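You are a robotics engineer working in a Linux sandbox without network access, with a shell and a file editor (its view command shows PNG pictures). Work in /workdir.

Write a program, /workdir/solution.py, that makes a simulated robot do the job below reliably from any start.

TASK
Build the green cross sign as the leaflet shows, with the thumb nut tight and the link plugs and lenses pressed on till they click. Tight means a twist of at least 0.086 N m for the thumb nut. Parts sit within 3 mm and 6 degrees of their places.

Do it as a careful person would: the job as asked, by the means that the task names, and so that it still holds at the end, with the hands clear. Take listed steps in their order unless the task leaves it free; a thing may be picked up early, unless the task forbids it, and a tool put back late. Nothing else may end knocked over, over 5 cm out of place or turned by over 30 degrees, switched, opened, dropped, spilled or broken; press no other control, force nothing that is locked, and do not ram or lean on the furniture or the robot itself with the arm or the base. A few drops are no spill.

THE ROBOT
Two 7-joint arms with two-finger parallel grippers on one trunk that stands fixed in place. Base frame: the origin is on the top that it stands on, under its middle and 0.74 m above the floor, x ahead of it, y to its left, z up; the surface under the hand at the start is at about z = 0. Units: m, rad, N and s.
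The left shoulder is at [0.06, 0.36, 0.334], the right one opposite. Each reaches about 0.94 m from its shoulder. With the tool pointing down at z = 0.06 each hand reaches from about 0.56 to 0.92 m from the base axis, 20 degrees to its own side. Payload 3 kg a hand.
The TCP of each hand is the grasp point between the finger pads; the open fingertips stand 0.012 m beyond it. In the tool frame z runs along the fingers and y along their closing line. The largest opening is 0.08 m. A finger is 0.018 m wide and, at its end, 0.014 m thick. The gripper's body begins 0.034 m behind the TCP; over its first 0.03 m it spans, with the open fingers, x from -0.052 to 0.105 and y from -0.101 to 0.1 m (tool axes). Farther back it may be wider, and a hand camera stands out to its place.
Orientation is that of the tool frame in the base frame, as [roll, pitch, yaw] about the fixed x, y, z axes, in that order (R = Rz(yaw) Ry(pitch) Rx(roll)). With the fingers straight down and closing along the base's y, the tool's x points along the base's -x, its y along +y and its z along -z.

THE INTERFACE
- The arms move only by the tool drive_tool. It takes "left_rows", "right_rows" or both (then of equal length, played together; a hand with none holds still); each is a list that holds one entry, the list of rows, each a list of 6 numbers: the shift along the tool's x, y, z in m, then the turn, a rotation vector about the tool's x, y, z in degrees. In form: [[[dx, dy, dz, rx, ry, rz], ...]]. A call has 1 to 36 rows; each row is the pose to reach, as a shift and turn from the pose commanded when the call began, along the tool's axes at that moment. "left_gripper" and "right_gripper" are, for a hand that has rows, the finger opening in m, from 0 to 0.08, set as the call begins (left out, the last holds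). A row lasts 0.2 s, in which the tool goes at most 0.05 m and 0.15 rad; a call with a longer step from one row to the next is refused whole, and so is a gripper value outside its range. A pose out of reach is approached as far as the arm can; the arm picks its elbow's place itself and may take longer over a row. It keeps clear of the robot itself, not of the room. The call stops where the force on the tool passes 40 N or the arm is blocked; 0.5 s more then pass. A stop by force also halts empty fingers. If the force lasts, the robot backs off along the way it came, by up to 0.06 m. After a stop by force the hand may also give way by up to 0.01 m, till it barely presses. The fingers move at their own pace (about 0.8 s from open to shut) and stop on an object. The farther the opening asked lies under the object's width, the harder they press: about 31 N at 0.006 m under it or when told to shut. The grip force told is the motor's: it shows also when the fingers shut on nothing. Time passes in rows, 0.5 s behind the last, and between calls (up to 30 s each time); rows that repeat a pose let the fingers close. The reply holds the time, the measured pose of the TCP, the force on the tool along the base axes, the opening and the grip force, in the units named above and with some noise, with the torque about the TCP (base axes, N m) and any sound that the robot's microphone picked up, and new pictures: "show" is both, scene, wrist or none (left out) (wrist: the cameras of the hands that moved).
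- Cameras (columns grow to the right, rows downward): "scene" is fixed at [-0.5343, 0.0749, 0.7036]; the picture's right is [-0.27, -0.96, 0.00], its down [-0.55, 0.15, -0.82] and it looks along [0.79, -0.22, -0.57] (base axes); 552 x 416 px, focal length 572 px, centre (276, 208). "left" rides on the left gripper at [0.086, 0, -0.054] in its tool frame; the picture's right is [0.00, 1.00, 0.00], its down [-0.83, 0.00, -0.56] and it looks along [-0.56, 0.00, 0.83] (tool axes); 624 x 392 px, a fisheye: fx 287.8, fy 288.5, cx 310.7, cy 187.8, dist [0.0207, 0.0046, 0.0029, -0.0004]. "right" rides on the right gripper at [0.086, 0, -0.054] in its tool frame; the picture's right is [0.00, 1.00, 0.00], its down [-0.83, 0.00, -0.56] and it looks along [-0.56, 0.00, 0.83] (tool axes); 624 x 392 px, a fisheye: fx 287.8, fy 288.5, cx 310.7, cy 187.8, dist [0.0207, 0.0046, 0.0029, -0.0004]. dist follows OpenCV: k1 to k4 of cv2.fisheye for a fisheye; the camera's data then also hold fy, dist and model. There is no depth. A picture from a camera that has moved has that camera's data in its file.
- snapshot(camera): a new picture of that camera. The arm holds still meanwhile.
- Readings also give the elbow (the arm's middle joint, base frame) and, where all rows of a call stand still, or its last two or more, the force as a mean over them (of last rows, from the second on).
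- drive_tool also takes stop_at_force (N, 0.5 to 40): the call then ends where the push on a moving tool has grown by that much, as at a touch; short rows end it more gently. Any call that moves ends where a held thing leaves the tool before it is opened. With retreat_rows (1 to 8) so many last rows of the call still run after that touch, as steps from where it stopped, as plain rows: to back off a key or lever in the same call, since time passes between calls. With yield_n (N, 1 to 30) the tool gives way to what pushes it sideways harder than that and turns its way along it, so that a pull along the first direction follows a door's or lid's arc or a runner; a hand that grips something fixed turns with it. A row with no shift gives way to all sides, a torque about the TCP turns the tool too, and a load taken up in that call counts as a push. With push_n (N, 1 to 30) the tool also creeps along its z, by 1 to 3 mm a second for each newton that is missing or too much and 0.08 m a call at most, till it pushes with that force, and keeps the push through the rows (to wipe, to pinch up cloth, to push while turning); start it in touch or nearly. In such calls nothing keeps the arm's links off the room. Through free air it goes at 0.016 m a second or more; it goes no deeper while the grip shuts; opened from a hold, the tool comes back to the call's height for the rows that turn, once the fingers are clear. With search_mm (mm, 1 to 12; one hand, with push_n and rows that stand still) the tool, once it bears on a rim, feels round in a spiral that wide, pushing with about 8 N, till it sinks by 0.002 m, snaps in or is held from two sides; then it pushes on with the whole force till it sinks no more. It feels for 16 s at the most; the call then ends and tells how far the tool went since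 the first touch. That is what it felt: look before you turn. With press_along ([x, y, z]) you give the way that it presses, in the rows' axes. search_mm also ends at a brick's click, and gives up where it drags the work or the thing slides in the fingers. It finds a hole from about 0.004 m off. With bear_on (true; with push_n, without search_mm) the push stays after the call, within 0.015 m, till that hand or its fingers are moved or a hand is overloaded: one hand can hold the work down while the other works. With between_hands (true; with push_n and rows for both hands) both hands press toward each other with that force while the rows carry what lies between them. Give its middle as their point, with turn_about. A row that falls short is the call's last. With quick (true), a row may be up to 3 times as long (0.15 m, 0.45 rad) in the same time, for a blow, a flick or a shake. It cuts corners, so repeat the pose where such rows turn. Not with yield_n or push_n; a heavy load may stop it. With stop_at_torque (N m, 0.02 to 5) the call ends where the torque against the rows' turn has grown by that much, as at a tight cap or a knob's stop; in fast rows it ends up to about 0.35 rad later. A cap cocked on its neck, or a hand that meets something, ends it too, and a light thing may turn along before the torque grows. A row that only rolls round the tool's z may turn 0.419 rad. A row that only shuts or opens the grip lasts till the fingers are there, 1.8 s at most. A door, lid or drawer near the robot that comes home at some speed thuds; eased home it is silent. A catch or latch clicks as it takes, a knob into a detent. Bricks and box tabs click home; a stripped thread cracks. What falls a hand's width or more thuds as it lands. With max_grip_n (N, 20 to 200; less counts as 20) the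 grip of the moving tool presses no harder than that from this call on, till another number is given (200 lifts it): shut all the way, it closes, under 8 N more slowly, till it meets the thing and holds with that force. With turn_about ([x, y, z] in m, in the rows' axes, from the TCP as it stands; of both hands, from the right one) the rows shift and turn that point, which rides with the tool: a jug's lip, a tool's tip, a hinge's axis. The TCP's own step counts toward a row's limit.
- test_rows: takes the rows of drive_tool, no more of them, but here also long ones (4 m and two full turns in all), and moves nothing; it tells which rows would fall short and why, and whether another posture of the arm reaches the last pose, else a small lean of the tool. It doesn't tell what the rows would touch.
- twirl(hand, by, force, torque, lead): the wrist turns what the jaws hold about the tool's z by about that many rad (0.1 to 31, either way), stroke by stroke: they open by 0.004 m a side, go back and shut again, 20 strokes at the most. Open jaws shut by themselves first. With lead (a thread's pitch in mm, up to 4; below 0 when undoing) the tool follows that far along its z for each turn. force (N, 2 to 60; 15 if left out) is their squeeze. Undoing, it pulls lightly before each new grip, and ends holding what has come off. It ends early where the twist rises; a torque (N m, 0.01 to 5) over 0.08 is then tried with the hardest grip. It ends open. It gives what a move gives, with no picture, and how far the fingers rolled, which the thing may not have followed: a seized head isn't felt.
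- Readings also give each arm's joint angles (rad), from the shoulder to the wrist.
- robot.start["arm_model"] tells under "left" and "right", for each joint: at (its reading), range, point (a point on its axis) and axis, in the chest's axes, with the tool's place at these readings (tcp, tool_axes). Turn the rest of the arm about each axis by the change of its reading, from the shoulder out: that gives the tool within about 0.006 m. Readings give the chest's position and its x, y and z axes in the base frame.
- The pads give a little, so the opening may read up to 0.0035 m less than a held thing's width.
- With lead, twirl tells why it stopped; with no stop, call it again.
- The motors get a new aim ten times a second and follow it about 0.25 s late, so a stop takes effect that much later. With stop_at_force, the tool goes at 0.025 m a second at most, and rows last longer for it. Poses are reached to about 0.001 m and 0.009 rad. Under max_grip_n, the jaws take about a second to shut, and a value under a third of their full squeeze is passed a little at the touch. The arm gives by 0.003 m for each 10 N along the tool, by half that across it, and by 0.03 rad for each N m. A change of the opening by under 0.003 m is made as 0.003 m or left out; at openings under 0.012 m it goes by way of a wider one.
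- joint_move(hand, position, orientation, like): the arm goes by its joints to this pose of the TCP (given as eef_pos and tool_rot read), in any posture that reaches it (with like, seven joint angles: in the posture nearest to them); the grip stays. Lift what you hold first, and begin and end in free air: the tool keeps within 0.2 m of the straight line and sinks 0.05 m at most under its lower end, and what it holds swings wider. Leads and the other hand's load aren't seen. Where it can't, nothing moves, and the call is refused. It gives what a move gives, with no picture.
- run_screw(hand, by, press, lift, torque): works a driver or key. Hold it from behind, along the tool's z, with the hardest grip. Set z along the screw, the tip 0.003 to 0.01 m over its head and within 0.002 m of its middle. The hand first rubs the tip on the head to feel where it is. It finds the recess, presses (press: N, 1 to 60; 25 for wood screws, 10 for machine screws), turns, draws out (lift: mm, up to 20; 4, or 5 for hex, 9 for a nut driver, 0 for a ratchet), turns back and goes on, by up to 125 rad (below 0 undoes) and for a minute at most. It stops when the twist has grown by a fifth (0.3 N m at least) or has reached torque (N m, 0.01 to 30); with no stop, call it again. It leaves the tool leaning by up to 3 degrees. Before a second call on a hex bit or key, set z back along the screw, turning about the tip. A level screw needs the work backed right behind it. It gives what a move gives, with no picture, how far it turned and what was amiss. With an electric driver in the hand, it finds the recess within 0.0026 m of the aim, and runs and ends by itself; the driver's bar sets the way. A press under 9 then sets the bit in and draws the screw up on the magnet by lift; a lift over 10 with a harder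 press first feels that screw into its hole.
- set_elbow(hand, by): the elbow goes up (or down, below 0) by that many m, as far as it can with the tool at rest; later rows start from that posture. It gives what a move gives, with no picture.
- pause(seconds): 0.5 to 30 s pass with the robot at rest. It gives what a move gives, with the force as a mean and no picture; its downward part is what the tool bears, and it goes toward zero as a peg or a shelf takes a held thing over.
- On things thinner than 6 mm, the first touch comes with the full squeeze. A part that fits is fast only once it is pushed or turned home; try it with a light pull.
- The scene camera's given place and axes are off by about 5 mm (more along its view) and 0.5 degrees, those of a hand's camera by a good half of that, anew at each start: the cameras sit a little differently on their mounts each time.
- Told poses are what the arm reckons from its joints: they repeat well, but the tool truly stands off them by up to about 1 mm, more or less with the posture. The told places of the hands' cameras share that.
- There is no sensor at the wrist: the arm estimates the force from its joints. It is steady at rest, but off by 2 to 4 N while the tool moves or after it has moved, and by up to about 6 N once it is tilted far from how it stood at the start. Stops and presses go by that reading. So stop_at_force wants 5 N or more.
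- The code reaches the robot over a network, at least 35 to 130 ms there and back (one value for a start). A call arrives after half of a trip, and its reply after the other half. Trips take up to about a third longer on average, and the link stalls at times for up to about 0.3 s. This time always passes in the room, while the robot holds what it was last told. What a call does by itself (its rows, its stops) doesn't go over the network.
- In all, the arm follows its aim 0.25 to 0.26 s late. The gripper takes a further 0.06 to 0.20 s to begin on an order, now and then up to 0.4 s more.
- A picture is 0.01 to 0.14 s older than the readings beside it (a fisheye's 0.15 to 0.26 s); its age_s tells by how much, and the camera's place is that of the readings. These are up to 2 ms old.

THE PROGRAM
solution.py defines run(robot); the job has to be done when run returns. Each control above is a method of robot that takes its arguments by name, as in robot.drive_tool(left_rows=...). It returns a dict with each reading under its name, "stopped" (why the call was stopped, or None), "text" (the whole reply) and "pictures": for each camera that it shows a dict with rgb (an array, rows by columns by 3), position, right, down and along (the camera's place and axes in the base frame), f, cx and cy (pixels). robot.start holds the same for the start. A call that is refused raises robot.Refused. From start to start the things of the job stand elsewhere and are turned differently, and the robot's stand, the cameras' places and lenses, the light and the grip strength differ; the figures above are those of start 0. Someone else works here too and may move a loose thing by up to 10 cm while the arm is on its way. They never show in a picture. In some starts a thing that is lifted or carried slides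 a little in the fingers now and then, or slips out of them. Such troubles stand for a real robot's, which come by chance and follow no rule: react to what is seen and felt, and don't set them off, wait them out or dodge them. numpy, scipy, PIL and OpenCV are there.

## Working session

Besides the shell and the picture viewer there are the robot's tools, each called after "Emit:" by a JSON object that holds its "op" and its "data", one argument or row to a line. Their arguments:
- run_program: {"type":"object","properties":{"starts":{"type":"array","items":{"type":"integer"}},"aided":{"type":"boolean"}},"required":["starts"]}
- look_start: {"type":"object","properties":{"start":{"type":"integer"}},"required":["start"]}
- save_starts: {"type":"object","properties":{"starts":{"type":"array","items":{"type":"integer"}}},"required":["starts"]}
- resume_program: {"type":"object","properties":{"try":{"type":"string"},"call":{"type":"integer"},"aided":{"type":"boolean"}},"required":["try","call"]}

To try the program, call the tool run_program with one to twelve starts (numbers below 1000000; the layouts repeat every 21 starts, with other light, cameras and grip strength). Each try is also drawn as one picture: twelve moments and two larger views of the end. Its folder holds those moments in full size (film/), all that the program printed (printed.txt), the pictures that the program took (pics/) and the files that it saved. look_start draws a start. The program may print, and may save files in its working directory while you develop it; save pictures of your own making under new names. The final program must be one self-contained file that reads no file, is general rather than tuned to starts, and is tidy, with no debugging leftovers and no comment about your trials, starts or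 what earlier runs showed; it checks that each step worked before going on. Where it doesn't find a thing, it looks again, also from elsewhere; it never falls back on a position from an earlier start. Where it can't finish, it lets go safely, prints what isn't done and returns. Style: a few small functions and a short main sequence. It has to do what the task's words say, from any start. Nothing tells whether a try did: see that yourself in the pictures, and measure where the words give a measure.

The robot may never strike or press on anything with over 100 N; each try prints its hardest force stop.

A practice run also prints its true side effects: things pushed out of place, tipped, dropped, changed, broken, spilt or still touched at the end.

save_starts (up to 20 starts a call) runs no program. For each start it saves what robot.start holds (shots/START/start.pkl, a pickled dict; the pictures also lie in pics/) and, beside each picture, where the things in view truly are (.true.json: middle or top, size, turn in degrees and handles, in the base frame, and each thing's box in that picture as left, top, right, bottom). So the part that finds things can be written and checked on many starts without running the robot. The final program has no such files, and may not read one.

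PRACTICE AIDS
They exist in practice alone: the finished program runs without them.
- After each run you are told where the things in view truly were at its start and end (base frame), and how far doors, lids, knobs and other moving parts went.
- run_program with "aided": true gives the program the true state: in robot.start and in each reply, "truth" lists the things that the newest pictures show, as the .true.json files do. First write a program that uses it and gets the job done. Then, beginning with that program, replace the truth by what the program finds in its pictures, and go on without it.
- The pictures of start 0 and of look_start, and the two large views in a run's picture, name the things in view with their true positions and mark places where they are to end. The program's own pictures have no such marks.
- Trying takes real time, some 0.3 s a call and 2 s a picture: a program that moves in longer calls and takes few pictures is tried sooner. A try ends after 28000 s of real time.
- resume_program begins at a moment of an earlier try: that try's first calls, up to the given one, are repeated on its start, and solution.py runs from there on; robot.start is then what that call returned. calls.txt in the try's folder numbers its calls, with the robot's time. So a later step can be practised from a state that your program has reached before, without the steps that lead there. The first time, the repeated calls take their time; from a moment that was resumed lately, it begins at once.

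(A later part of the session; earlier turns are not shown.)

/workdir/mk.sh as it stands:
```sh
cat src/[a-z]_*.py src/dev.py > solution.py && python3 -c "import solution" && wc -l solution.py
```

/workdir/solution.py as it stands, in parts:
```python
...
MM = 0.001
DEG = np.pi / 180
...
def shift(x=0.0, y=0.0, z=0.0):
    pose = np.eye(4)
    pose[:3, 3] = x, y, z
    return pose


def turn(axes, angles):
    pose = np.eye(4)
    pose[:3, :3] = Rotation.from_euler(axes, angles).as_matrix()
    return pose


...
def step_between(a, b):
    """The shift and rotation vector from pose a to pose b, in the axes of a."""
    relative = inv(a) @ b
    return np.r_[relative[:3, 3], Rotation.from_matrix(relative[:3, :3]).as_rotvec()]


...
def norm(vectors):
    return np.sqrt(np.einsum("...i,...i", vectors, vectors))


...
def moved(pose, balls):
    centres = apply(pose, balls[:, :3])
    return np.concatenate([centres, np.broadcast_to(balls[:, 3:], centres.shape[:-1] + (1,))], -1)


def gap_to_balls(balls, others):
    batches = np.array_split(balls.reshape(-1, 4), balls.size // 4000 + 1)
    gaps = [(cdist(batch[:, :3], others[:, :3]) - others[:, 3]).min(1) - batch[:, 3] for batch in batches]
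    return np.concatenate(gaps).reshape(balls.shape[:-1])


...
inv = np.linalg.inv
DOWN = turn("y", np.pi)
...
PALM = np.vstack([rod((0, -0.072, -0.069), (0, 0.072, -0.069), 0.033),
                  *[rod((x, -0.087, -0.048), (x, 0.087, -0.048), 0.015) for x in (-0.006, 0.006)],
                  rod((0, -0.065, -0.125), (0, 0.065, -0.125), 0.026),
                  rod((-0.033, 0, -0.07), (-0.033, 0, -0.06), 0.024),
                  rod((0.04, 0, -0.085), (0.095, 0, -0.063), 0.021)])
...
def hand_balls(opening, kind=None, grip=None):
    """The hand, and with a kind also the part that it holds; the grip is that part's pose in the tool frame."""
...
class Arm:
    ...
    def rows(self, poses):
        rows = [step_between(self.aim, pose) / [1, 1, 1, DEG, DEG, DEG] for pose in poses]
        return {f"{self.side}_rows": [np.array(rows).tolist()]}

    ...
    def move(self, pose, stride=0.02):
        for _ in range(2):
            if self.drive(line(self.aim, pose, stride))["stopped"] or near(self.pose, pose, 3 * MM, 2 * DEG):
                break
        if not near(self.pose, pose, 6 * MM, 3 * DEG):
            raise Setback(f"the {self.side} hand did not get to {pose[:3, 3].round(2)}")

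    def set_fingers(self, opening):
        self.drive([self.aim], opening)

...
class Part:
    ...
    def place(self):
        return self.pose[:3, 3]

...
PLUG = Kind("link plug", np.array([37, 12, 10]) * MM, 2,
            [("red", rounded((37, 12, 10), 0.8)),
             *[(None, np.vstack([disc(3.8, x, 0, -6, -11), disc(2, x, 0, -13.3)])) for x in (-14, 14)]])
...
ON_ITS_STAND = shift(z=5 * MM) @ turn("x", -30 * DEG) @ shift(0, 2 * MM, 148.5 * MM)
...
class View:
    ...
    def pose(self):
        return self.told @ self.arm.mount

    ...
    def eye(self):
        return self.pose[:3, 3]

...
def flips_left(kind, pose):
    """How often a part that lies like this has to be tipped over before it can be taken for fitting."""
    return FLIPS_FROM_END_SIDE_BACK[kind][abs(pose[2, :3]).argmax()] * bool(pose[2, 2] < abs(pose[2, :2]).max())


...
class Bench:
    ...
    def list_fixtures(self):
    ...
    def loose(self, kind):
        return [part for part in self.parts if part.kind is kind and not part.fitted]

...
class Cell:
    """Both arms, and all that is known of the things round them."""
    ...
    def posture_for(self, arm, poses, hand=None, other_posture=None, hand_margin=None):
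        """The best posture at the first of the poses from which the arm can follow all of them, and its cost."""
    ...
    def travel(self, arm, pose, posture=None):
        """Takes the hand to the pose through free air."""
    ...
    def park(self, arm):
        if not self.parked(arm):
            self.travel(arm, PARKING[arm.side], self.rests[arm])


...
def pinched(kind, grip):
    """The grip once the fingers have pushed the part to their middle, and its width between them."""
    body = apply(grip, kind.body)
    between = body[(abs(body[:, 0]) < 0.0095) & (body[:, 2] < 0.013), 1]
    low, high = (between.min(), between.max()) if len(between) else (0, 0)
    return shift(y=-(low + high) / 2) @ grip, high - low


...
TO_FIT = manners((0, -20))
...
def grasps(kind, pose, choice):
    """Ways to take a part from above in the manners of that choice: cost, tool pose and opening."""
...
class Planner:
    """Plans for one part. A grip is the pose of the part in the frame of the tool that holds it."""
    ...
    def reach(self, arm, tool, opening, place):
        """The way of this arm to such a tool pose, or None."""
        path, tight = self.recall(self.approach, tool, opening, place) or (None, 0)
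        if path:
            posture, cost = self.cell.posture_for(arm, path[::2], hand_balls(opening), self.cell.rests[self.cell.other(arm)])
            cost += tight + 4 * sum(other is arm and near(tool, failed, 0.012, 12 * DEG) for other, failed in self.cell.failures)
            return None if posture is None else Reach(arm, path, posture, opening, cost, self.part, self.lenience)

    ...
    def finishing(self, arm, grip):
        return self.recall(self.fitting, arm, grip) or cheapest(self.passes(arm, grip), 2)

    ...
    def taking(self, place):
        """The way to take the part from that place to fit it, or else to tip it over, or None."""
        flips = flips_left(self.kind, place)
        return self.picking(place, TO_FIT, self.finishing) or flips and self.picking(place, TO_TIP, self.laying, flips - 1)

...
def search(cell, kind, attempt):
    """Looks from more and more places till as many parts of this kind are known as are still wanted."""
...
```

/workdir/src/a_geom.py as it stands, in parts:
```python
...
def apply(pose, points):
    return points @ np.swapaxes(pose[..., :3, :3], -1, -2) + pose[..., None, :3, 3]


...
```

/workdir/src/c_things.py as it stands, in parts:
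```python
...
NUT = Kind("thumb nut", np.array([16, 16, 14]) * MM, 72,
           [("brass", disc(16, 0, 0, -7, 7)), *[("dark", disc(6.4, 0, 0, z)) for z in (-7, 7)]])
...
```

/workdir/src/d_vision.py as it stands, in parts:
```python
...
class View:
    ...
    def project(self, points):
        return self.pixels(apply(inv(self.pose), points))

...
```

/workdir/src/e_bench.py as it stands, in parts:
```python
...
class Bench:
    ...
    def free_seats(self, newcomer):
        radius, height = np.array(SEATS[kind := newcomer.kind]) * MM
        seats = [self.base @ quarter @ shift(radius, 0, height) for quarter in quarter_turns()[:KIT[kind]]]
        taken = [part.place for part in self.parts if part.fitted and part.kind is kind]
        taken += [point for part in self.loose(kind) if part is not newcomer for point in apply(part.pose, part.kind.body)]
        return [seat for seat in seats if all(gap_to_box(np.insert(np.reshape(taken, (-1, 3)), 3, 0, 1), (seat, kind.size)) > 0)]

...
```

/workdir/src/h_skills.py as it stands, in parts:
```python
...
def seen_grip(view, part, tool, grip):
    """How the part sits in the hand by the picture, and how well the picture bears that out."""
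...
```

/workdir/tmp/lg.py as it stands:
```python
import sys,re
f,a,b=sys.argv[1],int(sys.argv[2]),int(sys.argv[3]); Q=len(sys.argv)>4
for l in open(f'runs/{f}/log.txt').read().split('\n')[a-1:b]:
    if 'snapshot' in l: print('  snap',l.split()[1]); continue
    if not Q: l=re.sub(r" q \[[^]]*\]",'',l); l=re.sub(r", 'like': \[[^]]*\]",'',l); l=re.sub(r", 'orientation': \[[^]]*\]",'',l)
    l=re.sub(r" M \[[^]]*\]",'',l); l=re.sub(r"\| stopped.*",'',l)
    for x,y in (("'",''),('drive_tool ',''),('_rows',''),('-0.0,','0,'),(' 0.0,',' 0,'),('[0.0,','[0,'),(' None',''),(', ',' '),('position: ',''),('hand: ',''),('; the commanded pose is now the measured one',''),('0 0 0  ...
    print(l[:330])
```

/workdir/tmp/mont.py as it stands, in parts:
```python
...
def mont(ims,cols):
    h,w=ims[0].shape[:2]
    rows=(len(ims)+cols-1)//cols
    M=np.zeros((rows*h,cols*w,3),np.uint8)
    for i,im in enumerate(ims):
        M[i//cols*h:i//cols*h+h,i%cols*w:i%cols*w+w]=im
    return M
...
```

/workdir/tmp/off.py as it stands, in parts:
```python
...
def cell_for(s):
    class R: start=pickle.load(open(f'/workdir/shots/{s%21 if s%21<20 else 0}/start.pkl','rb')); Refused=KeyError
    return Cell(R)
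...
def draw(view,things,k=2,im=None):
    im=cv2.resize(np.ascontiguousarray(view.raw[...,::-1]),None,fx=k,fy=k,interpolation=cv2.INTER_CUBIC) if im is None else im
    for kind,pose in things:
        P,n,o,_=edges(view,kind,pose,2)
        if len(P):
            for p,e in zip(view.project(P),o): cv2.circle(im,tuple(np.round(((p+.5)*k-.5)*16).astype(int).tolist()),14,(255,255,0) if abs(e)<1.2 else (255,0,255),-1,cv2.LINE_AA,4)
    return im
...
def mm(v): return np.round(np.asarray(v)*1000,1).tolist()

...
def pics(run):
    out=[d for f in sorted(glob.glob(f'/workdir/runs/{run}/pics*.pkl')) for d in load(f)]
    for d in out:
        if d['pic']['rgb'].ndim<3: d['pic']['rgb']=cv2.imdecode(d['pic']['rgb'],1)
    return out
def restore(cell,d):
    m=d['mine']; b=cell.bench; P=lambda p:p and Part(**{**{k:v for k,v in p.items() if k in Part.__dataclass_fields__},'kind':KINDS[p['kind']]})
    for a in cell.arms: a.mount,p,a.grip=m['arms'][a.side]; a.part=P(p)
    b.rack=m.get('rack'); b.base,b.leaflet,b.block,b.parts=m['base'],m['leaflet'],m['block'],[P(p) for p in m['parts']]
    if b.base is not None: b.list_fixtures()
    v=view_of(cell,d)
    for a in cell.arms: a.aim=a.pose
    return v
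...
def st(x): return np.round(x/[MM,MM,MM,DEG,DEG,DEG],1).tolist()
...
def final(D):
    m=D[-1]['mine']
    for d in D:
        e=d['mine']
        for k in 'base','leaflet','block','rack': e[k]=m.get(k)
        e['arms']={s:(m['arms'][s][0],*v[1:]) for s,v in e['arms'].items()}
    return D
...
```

```bash
cd /workdir && cat > tmp/x.py <<'E'
from off import *
np.set_printoptions(precision=4,suppress=True,linewidth=200)
D=final(pics('021_start8')); c=cell_for(8)
d=[d for d in D if d['n']==385][0]; restore(c,d)
p=[p for p in c.bench.loose(PLUG) if p.place[2]>.015][0]; print(p.pose,flips_left(PLUG,p.pose))
for L in 0,MM:
    P=Planner(c,p,L); r=P.taking(p.pose); print(L,r and (r.arm.side,r.cost,st(step_between(p.pose,r.path[-1]))))
    for cost,tool,op in grasps(PLUG,p.pose,TO_FIT):
        g=pinched(PLUG,inv(tool)@p.pose)[0]
        giving=hand_balls(min(pinched(PLUG,g)[1]+.008,.08))
        print(cost,round(op,3),g[2,2].round(2),mm(g[:3,3]),[(bool(P.reach(a,tool,op,p.pose)),bool(P.finishing(a,g))) for a in c.arms],[mm(gap_to_balls(moved(g@t,hand_balls(.024)),giving).min()) for cc,t,_ in grasps(PLUG,np.eye(4),TO_FIT) if cc==0 and abs(t[1,1])>.9])
E
OMP_NUM_THREADS=1 python3 tmp/x.py; grep -n "def grasps" -A32 runs/018_start13/solution.py
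```

```text
[[-0.706   0.     -0.7083  0.3583]
 [-0.7083  0.      0.706  -0.0478]
 [ 0.      1.      0.      0.018 ]
 [ 0.      0.      0.      1.    ]] 0
0 0
0.0 0.051 -0.0 [-0.0, 0.0, 7.5] [(True, False), (True, False)] [-48.5, -48.5]
0.0 0.051 0.0 [0.0, 0.0, 7.5] [(True, False), (True, False)] [-14.6, -14.6]
0.0 0.024 -0.0 [-0.0, 0.0, 7.5] [(True, False), (True, False)] [-58.9, -58.9]
0.0 0.024 -0.0 [0.0, 0.0, 7.5] [(True, False), (True, False)] [-58.9, -58.9]
1.0 0.051 -0.34 [2.1, 0.0, 9.7] [(True, False), (True, False)] [-48.0, -48.0]
1.0 0.051 0.34 [2.1, 0.0, 9.7] [(False, True), (False, True)] [8.8, 8.8]
1.0 0.024 0.0 [2.1, 0.0, 9.7] [(False, False), (False, False)] [-40.3, -40.3]
1.0 0.024 -0.0 [2.1, 0.0, 9.7] [(False, False), (False, False)] [-40.3, -40.3]
1.0 0.042 -0.0 [-0.0, 0.0, 7.5] [(True, False), (True, False)] [-48.5, -48.5]
1.0 0.042 0.0 [0.0, 0.0, 7.5] [(True, False), (True, False)] [-14.6, -14.6]
1.0 0.015 -0.0 [-0.0, 0.0, 7.5] [(True, False), (True, False)] [-58.9, -58.9]
1.0 0.015 -0.0 [0.0, 0.0, 7.5] [(True, False), (True, False)] [-58.9, -58.9]
2.0 0.042 -0.34 [2.1, 0.0, 9.7] [(True, False), (True, False)] [-48.0, -48.0]
2.0 0.042 0.34 [2.1, 0.0, 9.7] [(False, True), (False, True)] [8.8, 8.8]
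2.0 0.015 0.0 [2.1, 0.0, 9.7] [(False, False), (False, False)] [-40.3, -40.3]
2.0 0.015 -0.0 [2.1, 0.0, 9.7] [(False, False), (False, False)] [-40.3, -40.3]
0.001 ('right', np.float64(3.2820249668864427), [0.0, 9.9, -1.4, 54.3, 54.3, -77.6])
0.0 0.051 -0.0 [-0.0, 0.0, 7.5] [(True, False), (True, False)] [-48.5, -48.5]
0.0 0.051 0.0 [0.0, 0.0, 7.5] [(True, False), (True, False)] [-14.6, -14.6]
0.0 0.024 -0.0 [-0.0, 0.0, 7.5] [(True, False), (True, False)] [-58.9, -58.9]
0.0 0.024 -0.0 [0.0, 0.0, 7.5] [(True, False), (True, False)] [-58.9, -58.9]
1.0 0.051 -0.34 [2.1, 0.0, 9.7] [(True, False), (True, False)] [-48.0, -48.0]
1.0 0.051 0.34 [2.1, 0.0, 9.7] [(True, True), (True, True)] [8.8, 8.8]
1.0 0.024 0.0 [2.1, 0.0, 9.7] [(False, False), (False, False)] [-40.3, -40.3]
1.0 0.024 -0.0 [2.1, 0.0, 9.7] [(True, False), (True, False)] [-40.3, -40.3]
1.0 0.042 -0.0 [-0.0, 0.0, 7.5] [(True, False), (True, False)] [-48.5, -48.5]
1.0 0.042 0.0 [0.0, 0.0, 7.5] [(True, False), (True, False)] [-14.6, -14.6]
1.0 0.015 -0.0 [-0.0, 0.0, 7.5] [(True, False), (True, False)] [-58.9, -58.9]
1.0 0.015 -0.0 [0.0, 0.0, 7.5] [(True, False), (True, False)] [-58.9, -58.9]
2.0 0.042 -0.34 [2.1, 0.0, 9.7] [(True, False), (True, False)] [-48.0, -48.0]
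2.0 0.042 0.34 [2.1, 0.0, 9.7] [(True, True), (True, True)] [8.8, 8.8]
2.0 0.015 0.0 [2.1, 0.0, 9.7] [(False, False), (False, False)] [-40.3, -40.3]
2.0 0.015 -0.0 [2.1, 0.0, 9.7] [(True, False), (True, False)] [-40.3, -40.3]
936:def grasps(kind, pose, square):
937-    """Ways to take a part from above, the plainest first: cost, tool pose and opening.
938-
939-    In a square grasp the pads meet two faces flat on. The others serve to get a part out of a tight spot:
940-    the hand leans, is skewed, takes an end, or stands aside so that one finger sweeps the part in.
941-    """
942-    standing_nut = kind is NUT and abs(pose[2, 2]) > 0.8
943-    ways = [way for way in CUBE_TURNS if (pose @ way)[2, 2] > 0.8]
944-    ways = [ways[0] @ way for way in quarter_turns(24)] if standing_nut else ways
945-    end = max(kind.size) / 2 - 0.01
946-    manners = itertools.product((0, -20), [0], [0], [0], [0]) if square else itertools.product(
947-        (0, 20, -20, -26, 32, 42, 50), (0, 14, -14, 25, -25) if min(kind.size) > 0.02 else [0],
948-        [0] if standing_nut else (0, 11, -11, 22, -22), (0, 5 * MM, -5 * MM, end, -end), (0, 0.5, -0.5, 1, -1))
949-    manners = [(abs(tilt) / 20 + abs(roll) / 6 + abs(skew) / 8 + 0.6 * bool(along) + 3 * abs(sweep) + risk,
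950-                tilt, roll, skew, along, sweep, spare)
951-               for tilt, roll, skew, along, sweep in manners for spare, risk in ((14 * MM, 0), (5 * MM, 1))[bool(sweep):]]
952-    for (cost, tilt, roll, skew, along, sweep, spare), way in itertools.product(sorted(manners), ways):
953-        length, width, height = kind.size if standing_nut else abs(way[:3, :3].T) @ kind.size
954-        hand = turn("yxz", np.array([tilt, roll, skew]) * DEG) @ DOWN
955-        tips = apply(hand, solid((18, width / MM, 0), (0, 0, 12)))[:, 2].reshape(2, 2).min(0)
956-        depth = 11 * MM if roll or kind is SQUARE_LENS else 18 * MM
957-        z = max(1.5 * MM - height / 2 - tips.min(), height / 2 - depth - tips.max())
958-        astray = abs(along) + width / 2 * abs(np.sin(skew * DEG)) - length / 2
959-        if width < 0.072 and height / 2 - z - tips.max() > 4 * MM and astray < 4 * MM:
960-            tool = way @ shift(along - 4 * MM * hand[0, 2], -4 * MM * hand[1, 2], z) @ hand
961-            grip, width = pinched(kind, inv(tool))
962-            opening = min(width + spare, 0.08)
963-            aside = sweep * (0.08 - opening) / 2
964-            yield cost, pose @ inv(grip) @ shift(y=aside), opening + 2 * abs(aside)
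965-
966-
967-class Planner:
968-    """Plans for one part. A grip is the pose of the part in the frame of the tool that holds it."""
```

```bash
cd /workdir && python3 tmp/lg.py 021_start10 87 110 q; grep -o "stopped[^|]*" runs/021_start10/log.txt | sort | uniq -c
```

```text
# 77 156.1 joint_move {right [0.359 -0.174 0.25] orientation: [-3.141 0.032 -0.783] like: [0.581 -0.491 -0.038 2.79 0.018 0.849 -1.823]} -> [0.3589 -0.1738 0.25] F [0.5 0 0.2] w 0.0459 0.0 q [0.581 -0.489 -0.037 2.787 0.012 0.852 -1.817] 
# 78 156.8 {right: [still 1]} -> [0.3589 -0.1738 0.25] F [0.5 0 0.2] w 0.0459 0.1 q [0.581 -0.489 -0.037 2.787 0.012 0.852 -1.817] 
  snap 79
# 80 165.7 joint_move {right [0.36 -0.63 0.55] orientation: [3.142 0 2.442] like: [-0.783 -0.452 0.037 1.969 0.016 1.624 -0.049]} -> [0.3593 -0.6306 0.55] F [0.3 0.2 -0.3] w 0.0459 0.1 q [-0.805 -0.45 0.051 1.967 0.024 1.627 -0.056] 
# 81 166.8 {left: [still 1] left_gripper: 0.05} -> [0.45 0.3701 0.5798] F [0.8 0.3 0.0] w 0.05 0.0 q [-0.082 -0.464 0.038 1.901 0.019 1.703 -0.045] 
# 82 169.8 joint_move {left [0.183 -0.264 0.06] orientation: [-3.142 -0.995 -2.817] like: [1.118 0.809 0.042 1.71 1.116 1.144 0.695]} -> [0.1823 -0.2643 0.0601] F [4.2 1.7 1.8] w 0.05 0.0 q [1.127 0.81 0.031 1.707 1.121 1.154 0.698] 
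# 83 170.5 {left: [still 1]} -> [0.1822 -0.2643 0.06] F [4.2 1.7 1.7] w 0.05 0.1 q [1.127 0.81 0.031 1.707 1.121 1.152 0.698] 
  snap 84
>> seen thumb nut [0.9 0.5 0 0 0 1.2] 0.7958 0.0
# 85 173.9 {left: [0.0004 -0.0008 0.0457 0.9676 0.0011 -0.629 10] stop_at_force: 7} -> [0.1557 -0.2729 0.0416] F [3.3 2.6 1.9] w 0.05 0.0 q [1.152 0.841 0.063 1.707 1.161 1.089 0.688] left hand out of reach approached as far as the arm can: row 9 (row 9: the arm would meet the robots body; short by 0.007 m and 0.0 rad)
# 86 174.6 {left: [still 1]} -> [0.1558 -0.2729 0.0418] F [3.2 2.6 1.9] w 0.05 0.0 q [1.152 0.841 0.063 1.707 1.161 1.089 0.688] 
# 87 175.8 {left: [0.0002 -0.0004 -0.0328 0.2652 -0.124 0.0354 3]} -> [0.1817 -0.2643 0.0593] F [1.8 1.8 1.7] w 0.05 0.1 q [1.121 0.801 0.044 1.723 1.129 1.124 0.696] 
>> SETBACK something is in the way of the left hand
# 88 182.2 joint_move {left [0.45 0.37 0.58] orientation: [-3.142 0 -3.142] like: [-0.089 -0.463 0.044 1.899 0.02 1.706 -0.047]} -> [0.4497 0.3702 0.5802] F [1.0 0.2 0.2] w 0.05 0.1 q [-0.084 -0.464 0.04 1.899 0.021 1.707 -0.044] 
# 89 183.2 {right: [still 1] right_gripper: 0.05} -> [0.36 -0.6299 0.5498] F [0.8 0.4 -0.1] w 0.0499 0.1 q [-0.803 -0.45 0.052 1.967 0.024 1.627 -0.056] 
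# 90 184.8 joint_move {right [0.383 -0.546 0.449] orientation: [2.855 -0.275 2.805] like: [-0.376 -0.379 -0.218 2.126 0.139 1.716 -0.192]} -> [0.3827 -0.5452 0.4486] F [-0.3 0.1 0.9] w 0.0499 0.1 q [-0.365 -0.379 -0.229 2.126 0.136 1.719 -0.19] 
# 91 188.7 joint_move {right [0.182 -0.264 0.06] orientation: [-3.142 -0.995 -2.797] like: [1.69 0.527 -0.979 2.76 0.612 1.272 -0.374]} -> [0.1818 -0.2646 0.0596] F [-1.5 0.8 1.3] w 0.0499 0.1 q [1.627 0.482 -0.937 2.766 0.572 1.243 -0.339] 
# 92 189.5 {right: [still 1]} -> [0.1818 -0.2645 0.0597] F [-1.5 0.8 1.3] w 0.0499 0.0 q [1.627 0.482 -0.937 2.766 0.572 1.243 -0.339] 
  snap 93
>> seen thumb nut [-0.3 -0.4 0 0 0 1.3] 0.8062 0.0
# 94 192.8 {right: [0.0002 0.0007 0.0453 1.1084 0 -0.7199 10] stop_at_force: 7} -> [0.1541 -0.274 0.0409] F [-2.1 0.1 2.3] w 0.0499 0.1 q [1.607 0.513 -0.838 2.819 0.656 1.168 -0.382] right hand out of reach approached as far as the arm can: row 9 (row 9: the arm would meet the robots body; short by 0.006 m and 0.0 rad)
# 95 193.6 {right: [still 1]} -> [0.1541 -0.2739 0.0409] F [-2.1 0.2 2.3] w 0.0499 0.0 q [1.607 0.513 -0.838 2.819 0.656 1.168 -0.382] 
# 96 194.7 {right: [-0.0001 0.0012 -0.0345 0.6142 -0.0088 -0.1535 3]} -> [0.1808 -0.2624 0.0592] F [0.6 0.2 1.6] w 0.0499 0.2 q [1.639 0.483 -0.925 2.761 0.559 1.241 -0.333] 
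>> SETBACK something is in the way of the right hand
```

```bash
cd /workdir && cat tmp/guard.py | head -40; tail -32 runs/020_start13/solution.py; grep '>>' runs/020_start13/log.txt | cut -c1-160 | head -50; cat tmp/resume.py
```

```text
from off import *
import re
def events():
    bad,good=[],[]
    for f in glob.glob('/workdir/runs/*/log.txt'):
        for l in open(f):
            if (m:=re.search(r" q (\[[^]]*\])",l)):
                side='left' if re.search(r"'left",l[:60]) else 'right'
                (bad if 'robots body' in l.replace("'",'') else good).append((side,np.array(eval(m[1])),f.split('/')[3]))
    return bad,good
if __name__=='__main__':
    bad,good=events(); c=cell_for(6); seen=[]
    for side,q,run in bad:
        if any(norm(q-o)<.1 for o in seen): continue
        seen.append(q); a=c.left if side=='left' else c.right
        L=a.balls(q,hand_balls(.04)); s=''
        for i in range(3,8):
            B=L[i][0]; d=norm(B[:,:2])-B[:,3]; j=d.argmin(); s+=f' | {i}: r{d[j]*1e3:.0f} z{B[j,2]*1e3:.0f} m{gap_to_balls(B,MAST).min()*1e3:.0f}'
        print(run,side[0],mm(a.jacobian(q)[0][0,:3,3]),s)
            return r
        return f
def note(*a):
    def f(x):
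        if isinstance(x, np.ndarray) and x.shape == (6,): return np.round(x / [MM, MM, MM, DEG, DEG, DEG], 1).tolist()
        if isinstance(x, tuple): return [round(float(v), 2) for v in x]
        return x
    log('>>', *[f(x) for x in a])
_run = run
def run(robot):
    try: _run(Spy(robot))
    except Exception:
        log(traceback.format_exc()); raise
def _run(robot):
    cell=Cell(robot); b=cell.bench; out=[]
    for a in cell.arms: a.move(shift(z=max(0,0.36-a.pose[2,3]))@a.pose); a.set_fingers(0.0)
    b.base=shift(.358,-.1725,.006)@turn('z',45*DEG); b.leaflet=shift(.555,.015)@turn('z',-44*DEG)@shift(y=-.0965)@ON_ITS_STAND; b.list_fixtures()
    b.fixtures.append((shift(.4,-.2,0),(2,2,.06)))
    for a in cell.arms:
        cell.park(cell.other(a)); s=1 if a is cell.left else -1
        for frm in (-100,-60,0):
            for z in (.05,.09,.13,.17,.22,.28,.34,.4,.47,.55,.63):
                poses=[shift(0,0,z)@turn('z',s*frm*DEG)@shift(r)@turn('y',90*DEG)@DOWN@turn('z',sp) for sp in [np.pi] for r in np.arange(.13,-.049,-.005)]
                try:
                    for sp in (0,np.pi,np.pi/2,-np.pi/2):
                        P=[p@turn('z',sp) for p in poses]; q,_=cell.posture_for(a,[P[0]],hand_margin=.01)
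                        if q is not None: break
                    cell.travel(a,P[0],q); r=robot.r.test_rows(**a.rows(P))
                except (robot.Refused,Setback) as e: continue
                import re
                m=re.search(r'\(row (\d+): ([^;]*); short by ([\d.]+)',r['text'])
                print(a.side[0],frm,z,m and (round(135-5*int(m[1])+1e3*float(m[3])),m[2][-14:]),end=' | ')

import glob
def restored(robot, run, n):
    best = None
    for f in sorted(glob.glob(f'/workdir/runs/{run}/pics*.pkl')):
        with open(f, 'rb') as h:
            while True:
                try: d = pickle.load(h)
                except EOFError: break
                if d['n'] <= n: best = d['mine']
    K = {k.name: k for k in KIT}; m = best; cell = Cell(robot); b = cell.bench
    P = lambda p: p and Part(**{**{k: v for k, v in p.items() if k in Part.__dataclass_fields__}, 'kind': K[p['kind']]})
    for a in cell.arms: a.mount, p, a.grip = m['arms'][a.side]; a.part = P(p)
    b.rack = m['rack']; b.base, b.leaflet, b.block, b.parts = m['base'], m['leaflet'], m['block'], [P(p) for p in m['parts']]
    b.list_fixtures()
    return cell
```

```bash
cd /workdir && cat > tmp/p.py <<'E'
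def _run(robot):
    import re
    cell=Cell(robot); b=cell.bench; out=[]
    for a in cell.arms: a.move(shift(z=max(0,0.36-a.pose[2,3]))@a.pose); a.set_fingers(0.024)
    b.base=shift(.358,-.1725,.006)@turn('z',45*DEG); b.leaflet=shift(.569,.002)@turn('z',-43*DEG)@shift(y=-.0965)@ON_ITS_STAND; b.list_fixtures()
    b.fixtures.append((shift(.4,-.2,0),(2,2,.09)))
    a=cell.left; cell.park(cell.right); rad=np.arctan2(.067,.085)
    for tilt in (57,50,42,32,0,-20,-26):
        for dy in (0,20,40,60,-20,-40):
            R=turn('z',rad+dy*DEG+(np.pi if tilt<=0 else 0))@turn('y',tilt*DEG)@DOWN
            P=[shift(.06+r*np.cos(rad),-.36+r*np.sin(rad),z)@R for r,z in [(.22,.12),(.2,.016)]+[(r,.016) for r in np.arange(.16,.079,-.005)]]
            try:
                q=cell.posture_for(a,[P[0],P[2]])[0]
                cell.travel(a,P[0],q); r=robot.r.test_rows(**a.rows(P))
            except (robot.Refused,Setback) as e: continue
            m=re.search(r'\(row (\d+): ([^;]*); short by ([\d.]+)',r['text'])
            stop=m and round(160-5*(int(m[1])-3)+1e3*float(m[3]))
            H=moved(shift(.06+stop/1e3*np.cos(rad),-.36+stop/1e3*np.sin(rad),.016)@R,hand_balls(.024)) if m else None
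            g=norm(H[:,:2]-[.06,-.36])-H[:,3]; n=len(PALM); i=g[:n].argmin()
            print(tilt,dy,stop,m[2][-6:],'palm',round(g[i]*1e3),'z',round(H[i,2]*1e3),'fing',round(g[n:].min()*1e3),end=' | ')
E
sh mk.sh; cat tmp/p.py >> solution.py
```

```text
1596 solution.py
```

Emit:
{"op": "run_program", "data": {
  "starts": [10],
  "aided": true
}}

```text
start 10: the program ran to its end; ended at 124 s after 109 calls; force stops 0; side effects: none; picture: runs/022_start10/film.png
truly, at the start (base frame, m): driver block middle [0.1, -0.116, 0.006], turned 52.0 degrees; light module middle [0.176, -0.026, 0.006], turned -54.0 degrees; light module middle [0.279, 0.052, 0.006], turned -73.0 degrees; light module middle [0.249, -0.015, 0.006], turned -45.0 degrees; light module middle [0.136, -0.164, 0.006], turned 49.0 degrees; thumb nut middle [0.145, -0.293, 0.007], turned -169.0 degrees; square lens middle [0.437, -0.337, 0.021], turned 41.0 degrees; link plug middle [0.224, 0.206, 0.006], turned -2.0 degrees; long lens middle [0.284, -0.383, 0.021], turned -53.0 degrees; link plug middle [0.404, 0.205, 0.006], turned -11.0 degrees; long lens middle [0.526, -0.378, 0.021], turned 30.0 degrees; link plug middle [0.164, -0.092, 0.006], turned 138.0 degrees; long lens middle [0.532, -0.252, 0.021], turned 47.0 degrees; link plug middle [0.157, 0.211, 0.006], turned 47.0 degrees; long lens middle [0.611, -0.298, 0.021], turned 57.0 degrees; sign leaflet middle [0.569, 0.002, 0.133], turned -43.0 degrees
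truly, at the end (base frame, m): driver block middle [0.1, -0.116, 0.006], turned 52.0 degrees; light module middle [0.176, -0.026, 0.006], turned -54.0 degrees; light module middle [0.279, 0.052, 0.006], turned -73.0 degrees; light module middle [0.249, -0.015, 0.006], turned -45.0 degrees; light module middle [0.136, -0.164, 0.006], turned 49.0 degrees; thumb nut middle [0.145, -0.293, 0.007], turned -169.0 degrees; square lens middle [0.437, -0.337, 0.021], turned 41.0 degrees; link plug middle [0.224, 0.206, 0.006], turned -2.0 degrees; long lens middle [0.284, -0.383, 0.021], turned -53.0 degrees; link plug middle [0.404, 0.205, 0.006], turned -11.0 degrees; long lens middle [0.526, -0.378, 0.021], turned 30.0 degrees; link plug middle [0.164, -0.092, 0.006], turned 138.0 degrees; long lens middle [0.532, -0.252, 0.021], turned 47.0 degrees; link plug middle [0.157, 0.211, 0.006], turned 47.0 degrees; long lens middle [0.611, -0.298, 0.021], turned 57.0 degrees; plug block middle [0.174, 0.082, 0.006], turned -45.0 degrees
57 0 116 s body palm 96 z 130 fing 102 | 57 20 119 s body palm 99 z 130 fing 98 | 57 40 121 s body palm 101 z 130 fing 94 | 57 60 189 ulder) palm 137 z 47 fing 160 | 57 -20 119 s body palm 99 z 130 fing 98 | 57 -40 121 s body palm 101 z 130 fing 94 | 50 0 129 s body palm 95 z 129 fing 115 | 50 20 131 s body palm 98 z 129 fing 110 | 50 40 131 s body palm 100 z 129 fing 104 | 50 60 155 s body palm 105 z 51 fing 126 | 50 -20 131 s body palm 98 z 129 fing 110 | 50 -40 131 s body palm 100 z 129 fing 104 | 42 0 143 s body palm 94 z 126 fing 129 | 42 20 144 s body palm 97 z 126 fing 123 | 42 40 140 s body palm 99 z 126 fing 113 | 42 60 160 s body palm 104 z 56 fing 131 | 42 -20 145 s body palm 98 z 126 fing 124 | 42 -40 141 s body palm 100 z 126 fing 114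 | 32 0 160 s body palm 92 z 120 fing 147 | 32 20 161 s body palm 97 z 120 fing 141 | 32 40 151 s body palm 98 z 120 fing 125 | 32 60 169 s body palm 105 z 60 fing 140 | 32 -20 161 s body palm 97 z 120 fing 141 | 32 -40 152 s body palm 99 z 120 fing 126 | 0 0 157 er arm palm 100 z 86 fing 147 | 0 20 159 s body palm 104 z 86 fing 139 | 0 40 158 er arm palm 92 z 85 fing 128 | 0 60 193 s body palm 103 z 85 fing 156 | 0 -20 159 er arm palm 104 z 86 fing 139 | 0 -40 171 s body palm 103 z 85 fing 141 | -20 0 138 s body palm 104 z 84 fing 126 | -20 20 142 s body palm 108 z 84 fing 123 | -20 40 140 s body palm 99 z 81 fing 115 | -20 60 178 s body palm 105 z 63 fing 146 | -20 -20 142 s body palm 108 z 84 fing 123 | -20 -40 141 s body palm 100 z 81 fing 116 | -26 0 132 s body palm 105 z 84 fing 120 | -26 20 136 s body palm 109 z 84 fing 117 | -26 40 136 s body palm 102 z 78 fing 110 | -26 60 173 s body palm 105 z 62 fing 142 | -26 -20 136 s body palm 109 z 84 fing 117 | -26 -40 136 s body palm 102 z 78 fing 110 |
```

```bash
cd /workdir && cat tmp/show.py; python3 tmp/lg.py 021_start14 50 66;  python3 tmp/lg.py 021_start11 55 68 | grep -v '^#'; python3 tmp/lg.py 021_start11 205 226 | grep -v '^#';python3 tmp/lg.py 021_start11 264 300 | grep -v '^#'
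```

```text
from off import *
# show.py RUN:n[:zoom] ... -> picture with my model (after next picture) and truth
ims=[]; cache={}
for a in sys.argv[1:]:
    run,n,*z=a.split(':'); n=int(n); z=float(z[0]) if z else 1
    D=cache.setdefault(run,None) or final(pics(run)); cache[run]=D; c=cell_for(int(run.split('start')[1]))
    d=[d for d in D if d['n']<=n][-1]; v=restore(c,d); arm=v.arm
    if not arm.part: c.bench.notice(v)
    things=[(p.kind,p.pose) for p in c.bench.parts]+([(arm.part.kind,arm.pose@arm.grip)] if arm.part else [])
    im=cv2.getRectSubPix(draw(v,things,z),(420,330),(312*z,(196 if z==1 else 235)*z)); cv2.putText(im,f"{run[9:]}/{d['n']}",(2,14),0,.5,(0,255,255),1); ims.append(im)
    print(a,'tool',mm(arm.pose[:3,3]),'true',[(t['name'][-4:],mm(t['centre']),t['yaw'],t['tilt']) for t in d['truth'] or [] if norm((np.array(t['centre'])-arm.pose[:3,3])[:2])<.05],'mine',[(short(k),mm(p[:3,3]),yaw(p)) for k,p in things if norm((p-arm.pose)[:2,3])<.05])
cv2.imwrite('tmp/a.png',mont(ims,3))
  snap 49
>> grip driver block [-0.6 0 0 -0.1 0.2 0.0] [0.8 0.0]
# 50 101.6 joint_move {left [0.358 -0.173 0.093]} -> [0.358 -0.1727 0.0921] F [0.1 0.6 -0.6] w 0.0399 31.3 
# 51 102.3 {left: [still 1]} -> [0.358 -0.1727 0.092] F [-0.7 0.6 -0.6] w 0.0399 31.0 
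  snap 52
>> grip driver block [-0.2 0 0 0 -0.1 -0.0] [0.77 0.0]
# 53 104.4 {left: [0.0002 0 0.03 -0.0102 0.0867 0.0194 7] stop_at_force: 7} -> [0.3579 -0.1725 0.0627] F [-0.3 1.0 -0.9] w 0.0399 31.2 
# 54 107.8 {left: [0.0002 0 0.027 0 0 0 14] stop_at_force: 7} -> [0.3583 -0.173 0.0357] F [-0.2 1.9 -0.4] w 0.0399 31.3 
>> short 0.0003
>> home [-0.2 -0.1 0.1 0.2 0 -0.1]
# 55 109.2 {left: [still 1] left_gripper: 0.046} -> [0.3583 -0.1729 0.0355] F [-0.4 2.1 -0.2] w 0.0458 0.1 
# 56 110.2 {left: [-0.0002 0 -0.027 0 0 0 2]} -> [0.3581 -0.1727 0.0621] F [-0.5 2.1 -0.6] w 0.0458 0.1 
# 57 111.2 {left: [0 0 -0.03 0 0 0 2]} -> [0.3581 -0.1725 0.0924] F [-0.9 0.4 -1.2] w 0.0458 0.1 
# 58 111.9 {left: [still 1]} -> [0.3581 -0.1726 0.0923] F [-1.1 0.4 -1.0] w 0.0458 0.1 
  snap 59
>> seated [0.9 -3.1 1.1 -127.0 -127.5 -0.0] [0.56 0.0]
>> SETBACK the driver block does not sit right
  snap 53
>> grip driver block [-0.5 0 -0.5 0 -0.1 0.0] [0.7 0.0]
>> short 0.0052
>> searched [-0.5 0.2 0.5 0 -0.1 -0.2]
>> home [-0.2 0.5 -0.5 0.1 0 0.2]
  snap 61
>> seated [-0.7 -2.7 1.1 0.2 -0.1 -0.3] [0.49 0.0]
  snap 174
  snap 178
>> grip light module [-0.1 0 0.6 0 0 -0.0] [0.72 0.0]
  snap 182
>> grip light module [0.1 0 0.1 0 0.2 0.0] [0.61 0.0]
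>> short 0.0006
>> home [0 -0.2 0.5 -0.2 -0.2 -0.2]
  snap 189
>> seated [0.6 0 0.1 180.0 1.2 0.3] [0.49 0.0]
>> SETBACK the light module does not sit right
  snap 228
>> seen light module [0.9 0.4 0 0 0 -0.0] 0.8342 282.8
  snap 233
  snap 237
>> grip light module [-0.3 0 1.1 0 0.2 -0.0] [0.65 0.0]
  snap 240
>> grip light module [0 0 -0.2 0 -0.3 0.0] [0.59 0.0]
>> short 0.0075
>> searched [1.2 0.1 0.4 0 0.2 -0.2]
>> home [1.2 -0.1 -0.4 0 -0.2 0.2]
  snap 248
>> seated [1.2 0.1 0 0 0 0.2] [0.66 0.0]
>> SETBACK no light module is within reach
```

```bash
cd /workdir && cat > tmp/seat.py <<'E'
from off import *
# seat.py RUN:n ... -> seat overlay after an insertion
ims=[]
for a in sys.argv[1:]:
    run,n=a.split(':'); D=final(pics(run)); c=cell_for(int(run.split('start')[1])); d=[d for d in D if d['n']==int(n)][0]; v=restore(c,d)
    p=min(c.bench.parts,key=lambda p:norm((p.pose-v.arm.pose)[:3,3])); p.fitted=False
    seat=min(c.bench.free_seats(p),key=lambda s:norm((s-p.pose)[:3,3])); z=3
    ims.append(cv2.getRectSubPix(draw(v,[(p.kind,seat)],z),(480,480),tuple(v.project(seat[None,:3,3])[0]*z)))
cv2.imwrite('tmp/a.png',mont(ims,3))
E
OMP_NUM_THREADS=1 python3 tmp/seat.py 021_start14:59 021_start11:61 021_start11:189
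```

```text
(no output)
```

View /workdir/tmp/a.png

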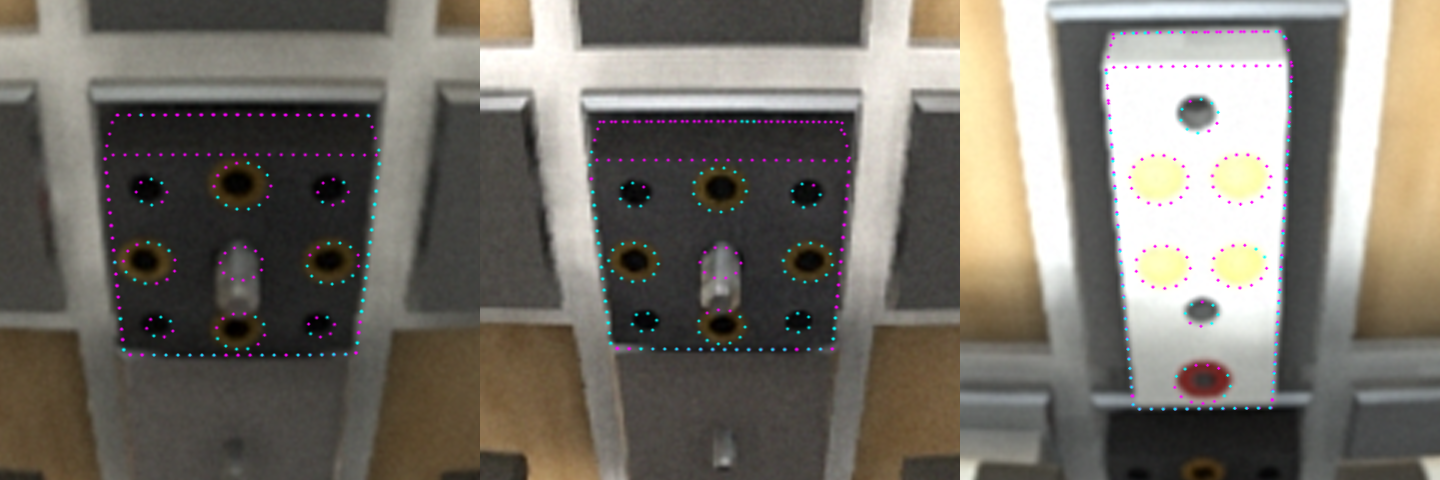

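```bash
cd /workdir; python3 tmp/lg.py 021_start18 464 486 | cut -c1-200; cat tmp/grips.py
```

```text
# 389 767.1 joint_move {left [0.407 -0.187 0.106]} -> [0.4065 -0.1864 0.1053] F [-0.7 0.1 0.0] w 0.047 0.1 stops so far: 1
# 390 769.7 joint_move {left [0.45 0.37 0.58]} -> [0.45 0.3705 0.5794] F [2.4 1.0 -0.9] w 0.047 0.1 stops so far: 1
# 391 770.7 {right: [still 1] right_gripper: 0.051} -> [0.3605 -0.6299 0.5499] F [1.2 0.9 -0.1] w 0.0509 0.0 stops so far: 1
# 392 773.4 joint_move {right [0.392 -0.452 0.385]} -> [0.3927 -0.4521 0.3848] F [1.5 -0.2 -0.1] w 0.0509 0.0 stops so far: 1
# 393 776.9 joint_move {right [0.419 -0.175 0.083]} -> [0.4188 -0.1747 0.0829] F [0.5 0 -1.0] w 0.0509 0.0 stops so far: 1
# 394 777.6 {right: [still 1]} -> [0.4187 -0.1748 0.0829] F [0.4 0 -1.1] w 0.0509 0.0 stops so far: 1
  snap 395
>> seen link plug [-1.3 0 2.1 0 -0.5 -0.0] 0.7203 48.6763
# 396 780.0 {right: [-0.002 0.0013 0.0307 -0.1625 0 -0.4466 7] stop_at_force: 7} -> [0.4202 -0.1868 0.0546] F [1.6 -0.2 -0.3] w 0.0509 0.0 stops so far: 1
# 397 782.0 {right: [0.0092 0 0.0254 0 0 0 7] stop_at_force: 7} -> [0.4202 -0.187 0.0279] F [0.9 0.6 -0.7] w 0.0509 0.0 stops so far: 1
# 398 783.8 {right: [still 1] right_gripper: 0.0} -> [0.4203 -0.187 0.0278] F [0.8 0.6 -0.5] w 0.036 45.2 stops so far: 1
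# 399 784.5 {right: [still 1]} -> [0.4203 -0.187 0.0278] F [0.8 0.6 -0.6] w 0.036 44.6 stops so far: 1
  snap 400
# 401 785.6 {right: [-0.0092 0 -0.0254 0 0 0 2]} -> [0.4201 -0.1872 0.0544] F [1.0 1.3 -2.0] w 0.036 45.2 stops so far: 1
# 402 786.5 {right: [0 0 -0.03 0 0 0 2]} -> [0.4198 -0.1761 0.0834] F [1.2 0.1 -2.3] w 0.036 44.8 stops so far: 1
# 403 787.3 {right: [still 1]} -> [0.4199 -0.1767 0.0832] F [0.6 0 -2.2] w 0.036 44.8 stops so far: 1
  snap 404
>> grip link plug [-8.6 0 6.9 0 6.6 0.0] [0.77 0.0]
# 405 792.4 joint_move {right [0.406 -0.25 0.171]} -> [0.4051 -0.2498 0.1716] F [0.4 0.2 -2.6] w 0.036 44.3 stops so far: 1
# 406 795.5 joint_move {right [0.39 -0.058 0.137]} -> [0.3909 -0.0585 0.1367] F [0.9 0.1 -1.2] w 0.036 45.0 stops so far: 1
# 407 798.2 joint_move {right [0.381 -0.036 0.166]} -> [0.3805 -0.041 0.1506] F [1.3 -0.1 0.5] w 0.0 34.9 stopped (right hand): the held thing left the tool heard: thud | stops so far: 1 
# 408 799.2 {right: [still 1] right_gripper: 0.01} -> [0.3805 -0.041 0.1507] F [1.3 -0.4 0.3] w 0.0101 0.0 stops so far: 1
>> SETBACK a link plug slipped out of the fingers
from inhand import *
def work(run):
    c=cell_for(int(run.split('start')[1])); out=[]; dice=np.random.default_rng(1); g0={}
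    for d in final(pics(run)):
        v=restore(c,d); a=v.arm
        for o in c.arms:
            if not o.part: g0.pop(o,None)
        if not a.part: continue
        g=g0.setdefault(a,a.grip); k=a.part.kind
        if d['tag'][-1]!='check_grip' or run[4:] in('start12','start14') and d['n']>380: continue
        t=min([t for t in d['truth'] or [] if t['name']==k.name],key=lambda t:norm(a.pose[:3,3]-t['centre']),default=None)
        if not t or norm(a.pose[:3,3]-t['centre'])>.06: continue
        t0=time.time(); G,m=seen_grip(v,a.part,a.pose,g); dt=time.time()-t0
        P=a.pose@G@shift(z=-.0045*(k is PLUG)); e=norm(P[:3,3]-t['centre']); et=abs(t['tilt']-np.degrees(np.arccos(min(1,P[2,2]))))
        G2,m2=seen_grip(v,a.part,a.pose,shift(dice.uniform(-.006,.006),0,dice.uniform(-.007,.002))@turn('y',dice.normal(0,.08))@G)
        s=step_between(G,G2); ok=e<.003 and et<4; ok2=norm(s[:3])<.002 and norm(s[3:5])<4*DEG
        im=cv2.getRectSubPix(draw(v,[(k,a.pose@(G2 if ok and not ok2 else G))],z:=.5 if min(k.size)>.02 else .65 if k.size[1]>.02 else 1.1),(160,150),(312*z,(225 if z==.5 else 255)*z))
        cv2.putText(im,f"{run[9:]}/{d['n']} {e*1e3:.0f} t{et:.0f} m{m:.2f} {m2:.2f}"+'*'*(not ok),(1,10),0,.33,(0,255,255),1)
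        out.append((short(k),ok,ok2,m,dt,im))
    return out
if __name__=='__main__':
    from multiprocessing import Pool
    R=sum(Pool(2,maxtasksperchild=1).map(work,runs(sys.argv[1:]),1),[])
    for k in 'dri nut mod plug squ lon'.split():
        A=[r for r in R if r[0]==k]; print(k,len(A),'ok',sum(r[1] for r in A),'perturbed',sum(r[2] for r in A),'match',np.percentile([r[3] for r in A],[0,10,50]).round(2),'t',round(np.mean([r[4] for r in A]),1))
    cv2.imwrite('tmp/a.png',mont([r[5] for r in sorted(R,key=lambda r:r[:2]) if not r[1]][:48],8))
```

```bash
cd /workdir && grep -B1 -h "grip link plug \[-[58]" runs/021_*/log.txt | cut -c1-70 | grep -v '^--' | paste - -; cat > tmp/gr.py <<'E'
from off import *
# gr.py RUN:n ... -> the grip as believed and as refitted
ims=[]
for a in sys.argv[1:]:
    run,n=a.split(':'); D=final(pics(run)); c=cell_for(int(run.split('start')[1])); d=[d for d in D if d['n']==int(n)][0]; v=restore(c,d); arm=v.arm; k=arm.part.kind
    G,m=seen_grip(v,arm.part,arm.pose,arm.grip); z=3 if k in(PLUG,NUT) else 1.5
    t=min([t for t in d['truth'] or [] if t['name']==k.name],key=lambda t:norm(arm.pose[:3,3]-t['centre']),default=None)
    off=shift(z=-.0045*(k is PLUG))
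    print(a,'true',t and (mm(apply(inv(arm.pose),np.array([t['centre']]))[0]),t['tilt']),'before',mm((arm.grip@off)[:3,3]),'fit',mm((G@off)[:3,3]),round(np.degrees(np.arccos((arm.pose@G)[2,2]))),round(m,2))
    for g in arm.grip,G: ims.append(cv2.getRectSubPix(draw(v,[(k,arm.pose@g)],z),(380,260),tuple(v.project((arm.pose@arm.grip)[None,:3,3])[0]*z)))
cv2.imwrite('tmp/a.png',mont(ims,4))
E
OMP_NUM_THREADS=1 python3 tmp/gr.py 021_start18:400 021_start18:404 021_start8:394
```

```text
# 350 snapshot {'camera': 'right'} 	>> grip link plug [-5.5, -0.0, 4.1, -0.0, 13.9, 0.0] [0.98, 0.0]
# 792 snapshot {'camera': 'left'} 	>> grip link plug [-5.6, -0.0, 4.0, -0.0, 14.4, 0.0] [0.83, 0.0]
# 404 snapshot {'camera': 'right'} 	>> grip link plug [-8.6, -0.0, 6.9, -0.0, 6.6, 0.0] [0.77, 0.0]
# 519 snapshot {'camera': 'right'} 	>> grip link plug [-5.6, 0.0, 4.6, 0.0, 14.6, -0.0] [0.73, 0.0]
# 576 snapshot {'camera': 'right'} 	>> grip link plug [-8.6, 0.0, 7.0, -0.0, 6.9, -0.0] [0.84, 0.0]
021_start18:400 true ([6.1, -0.3, 8.2], 90) before [6.3, 0.0, 8.3] fit [2.2, 0.0, 11.4] 103 0.8
021_start18:404 true ([5.7, 0.1, 7.7], 90) before [6.3, 0.0, 8.3] fit [-1.4, 0.0, 14.3] 97 0.77
021_start8:394 true ([-5.4, -1.1, 7.6], 90) before [-4.2, -0.0, 7.7] fit [-4.4, -0.0, 7.5] 90 0.51
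```

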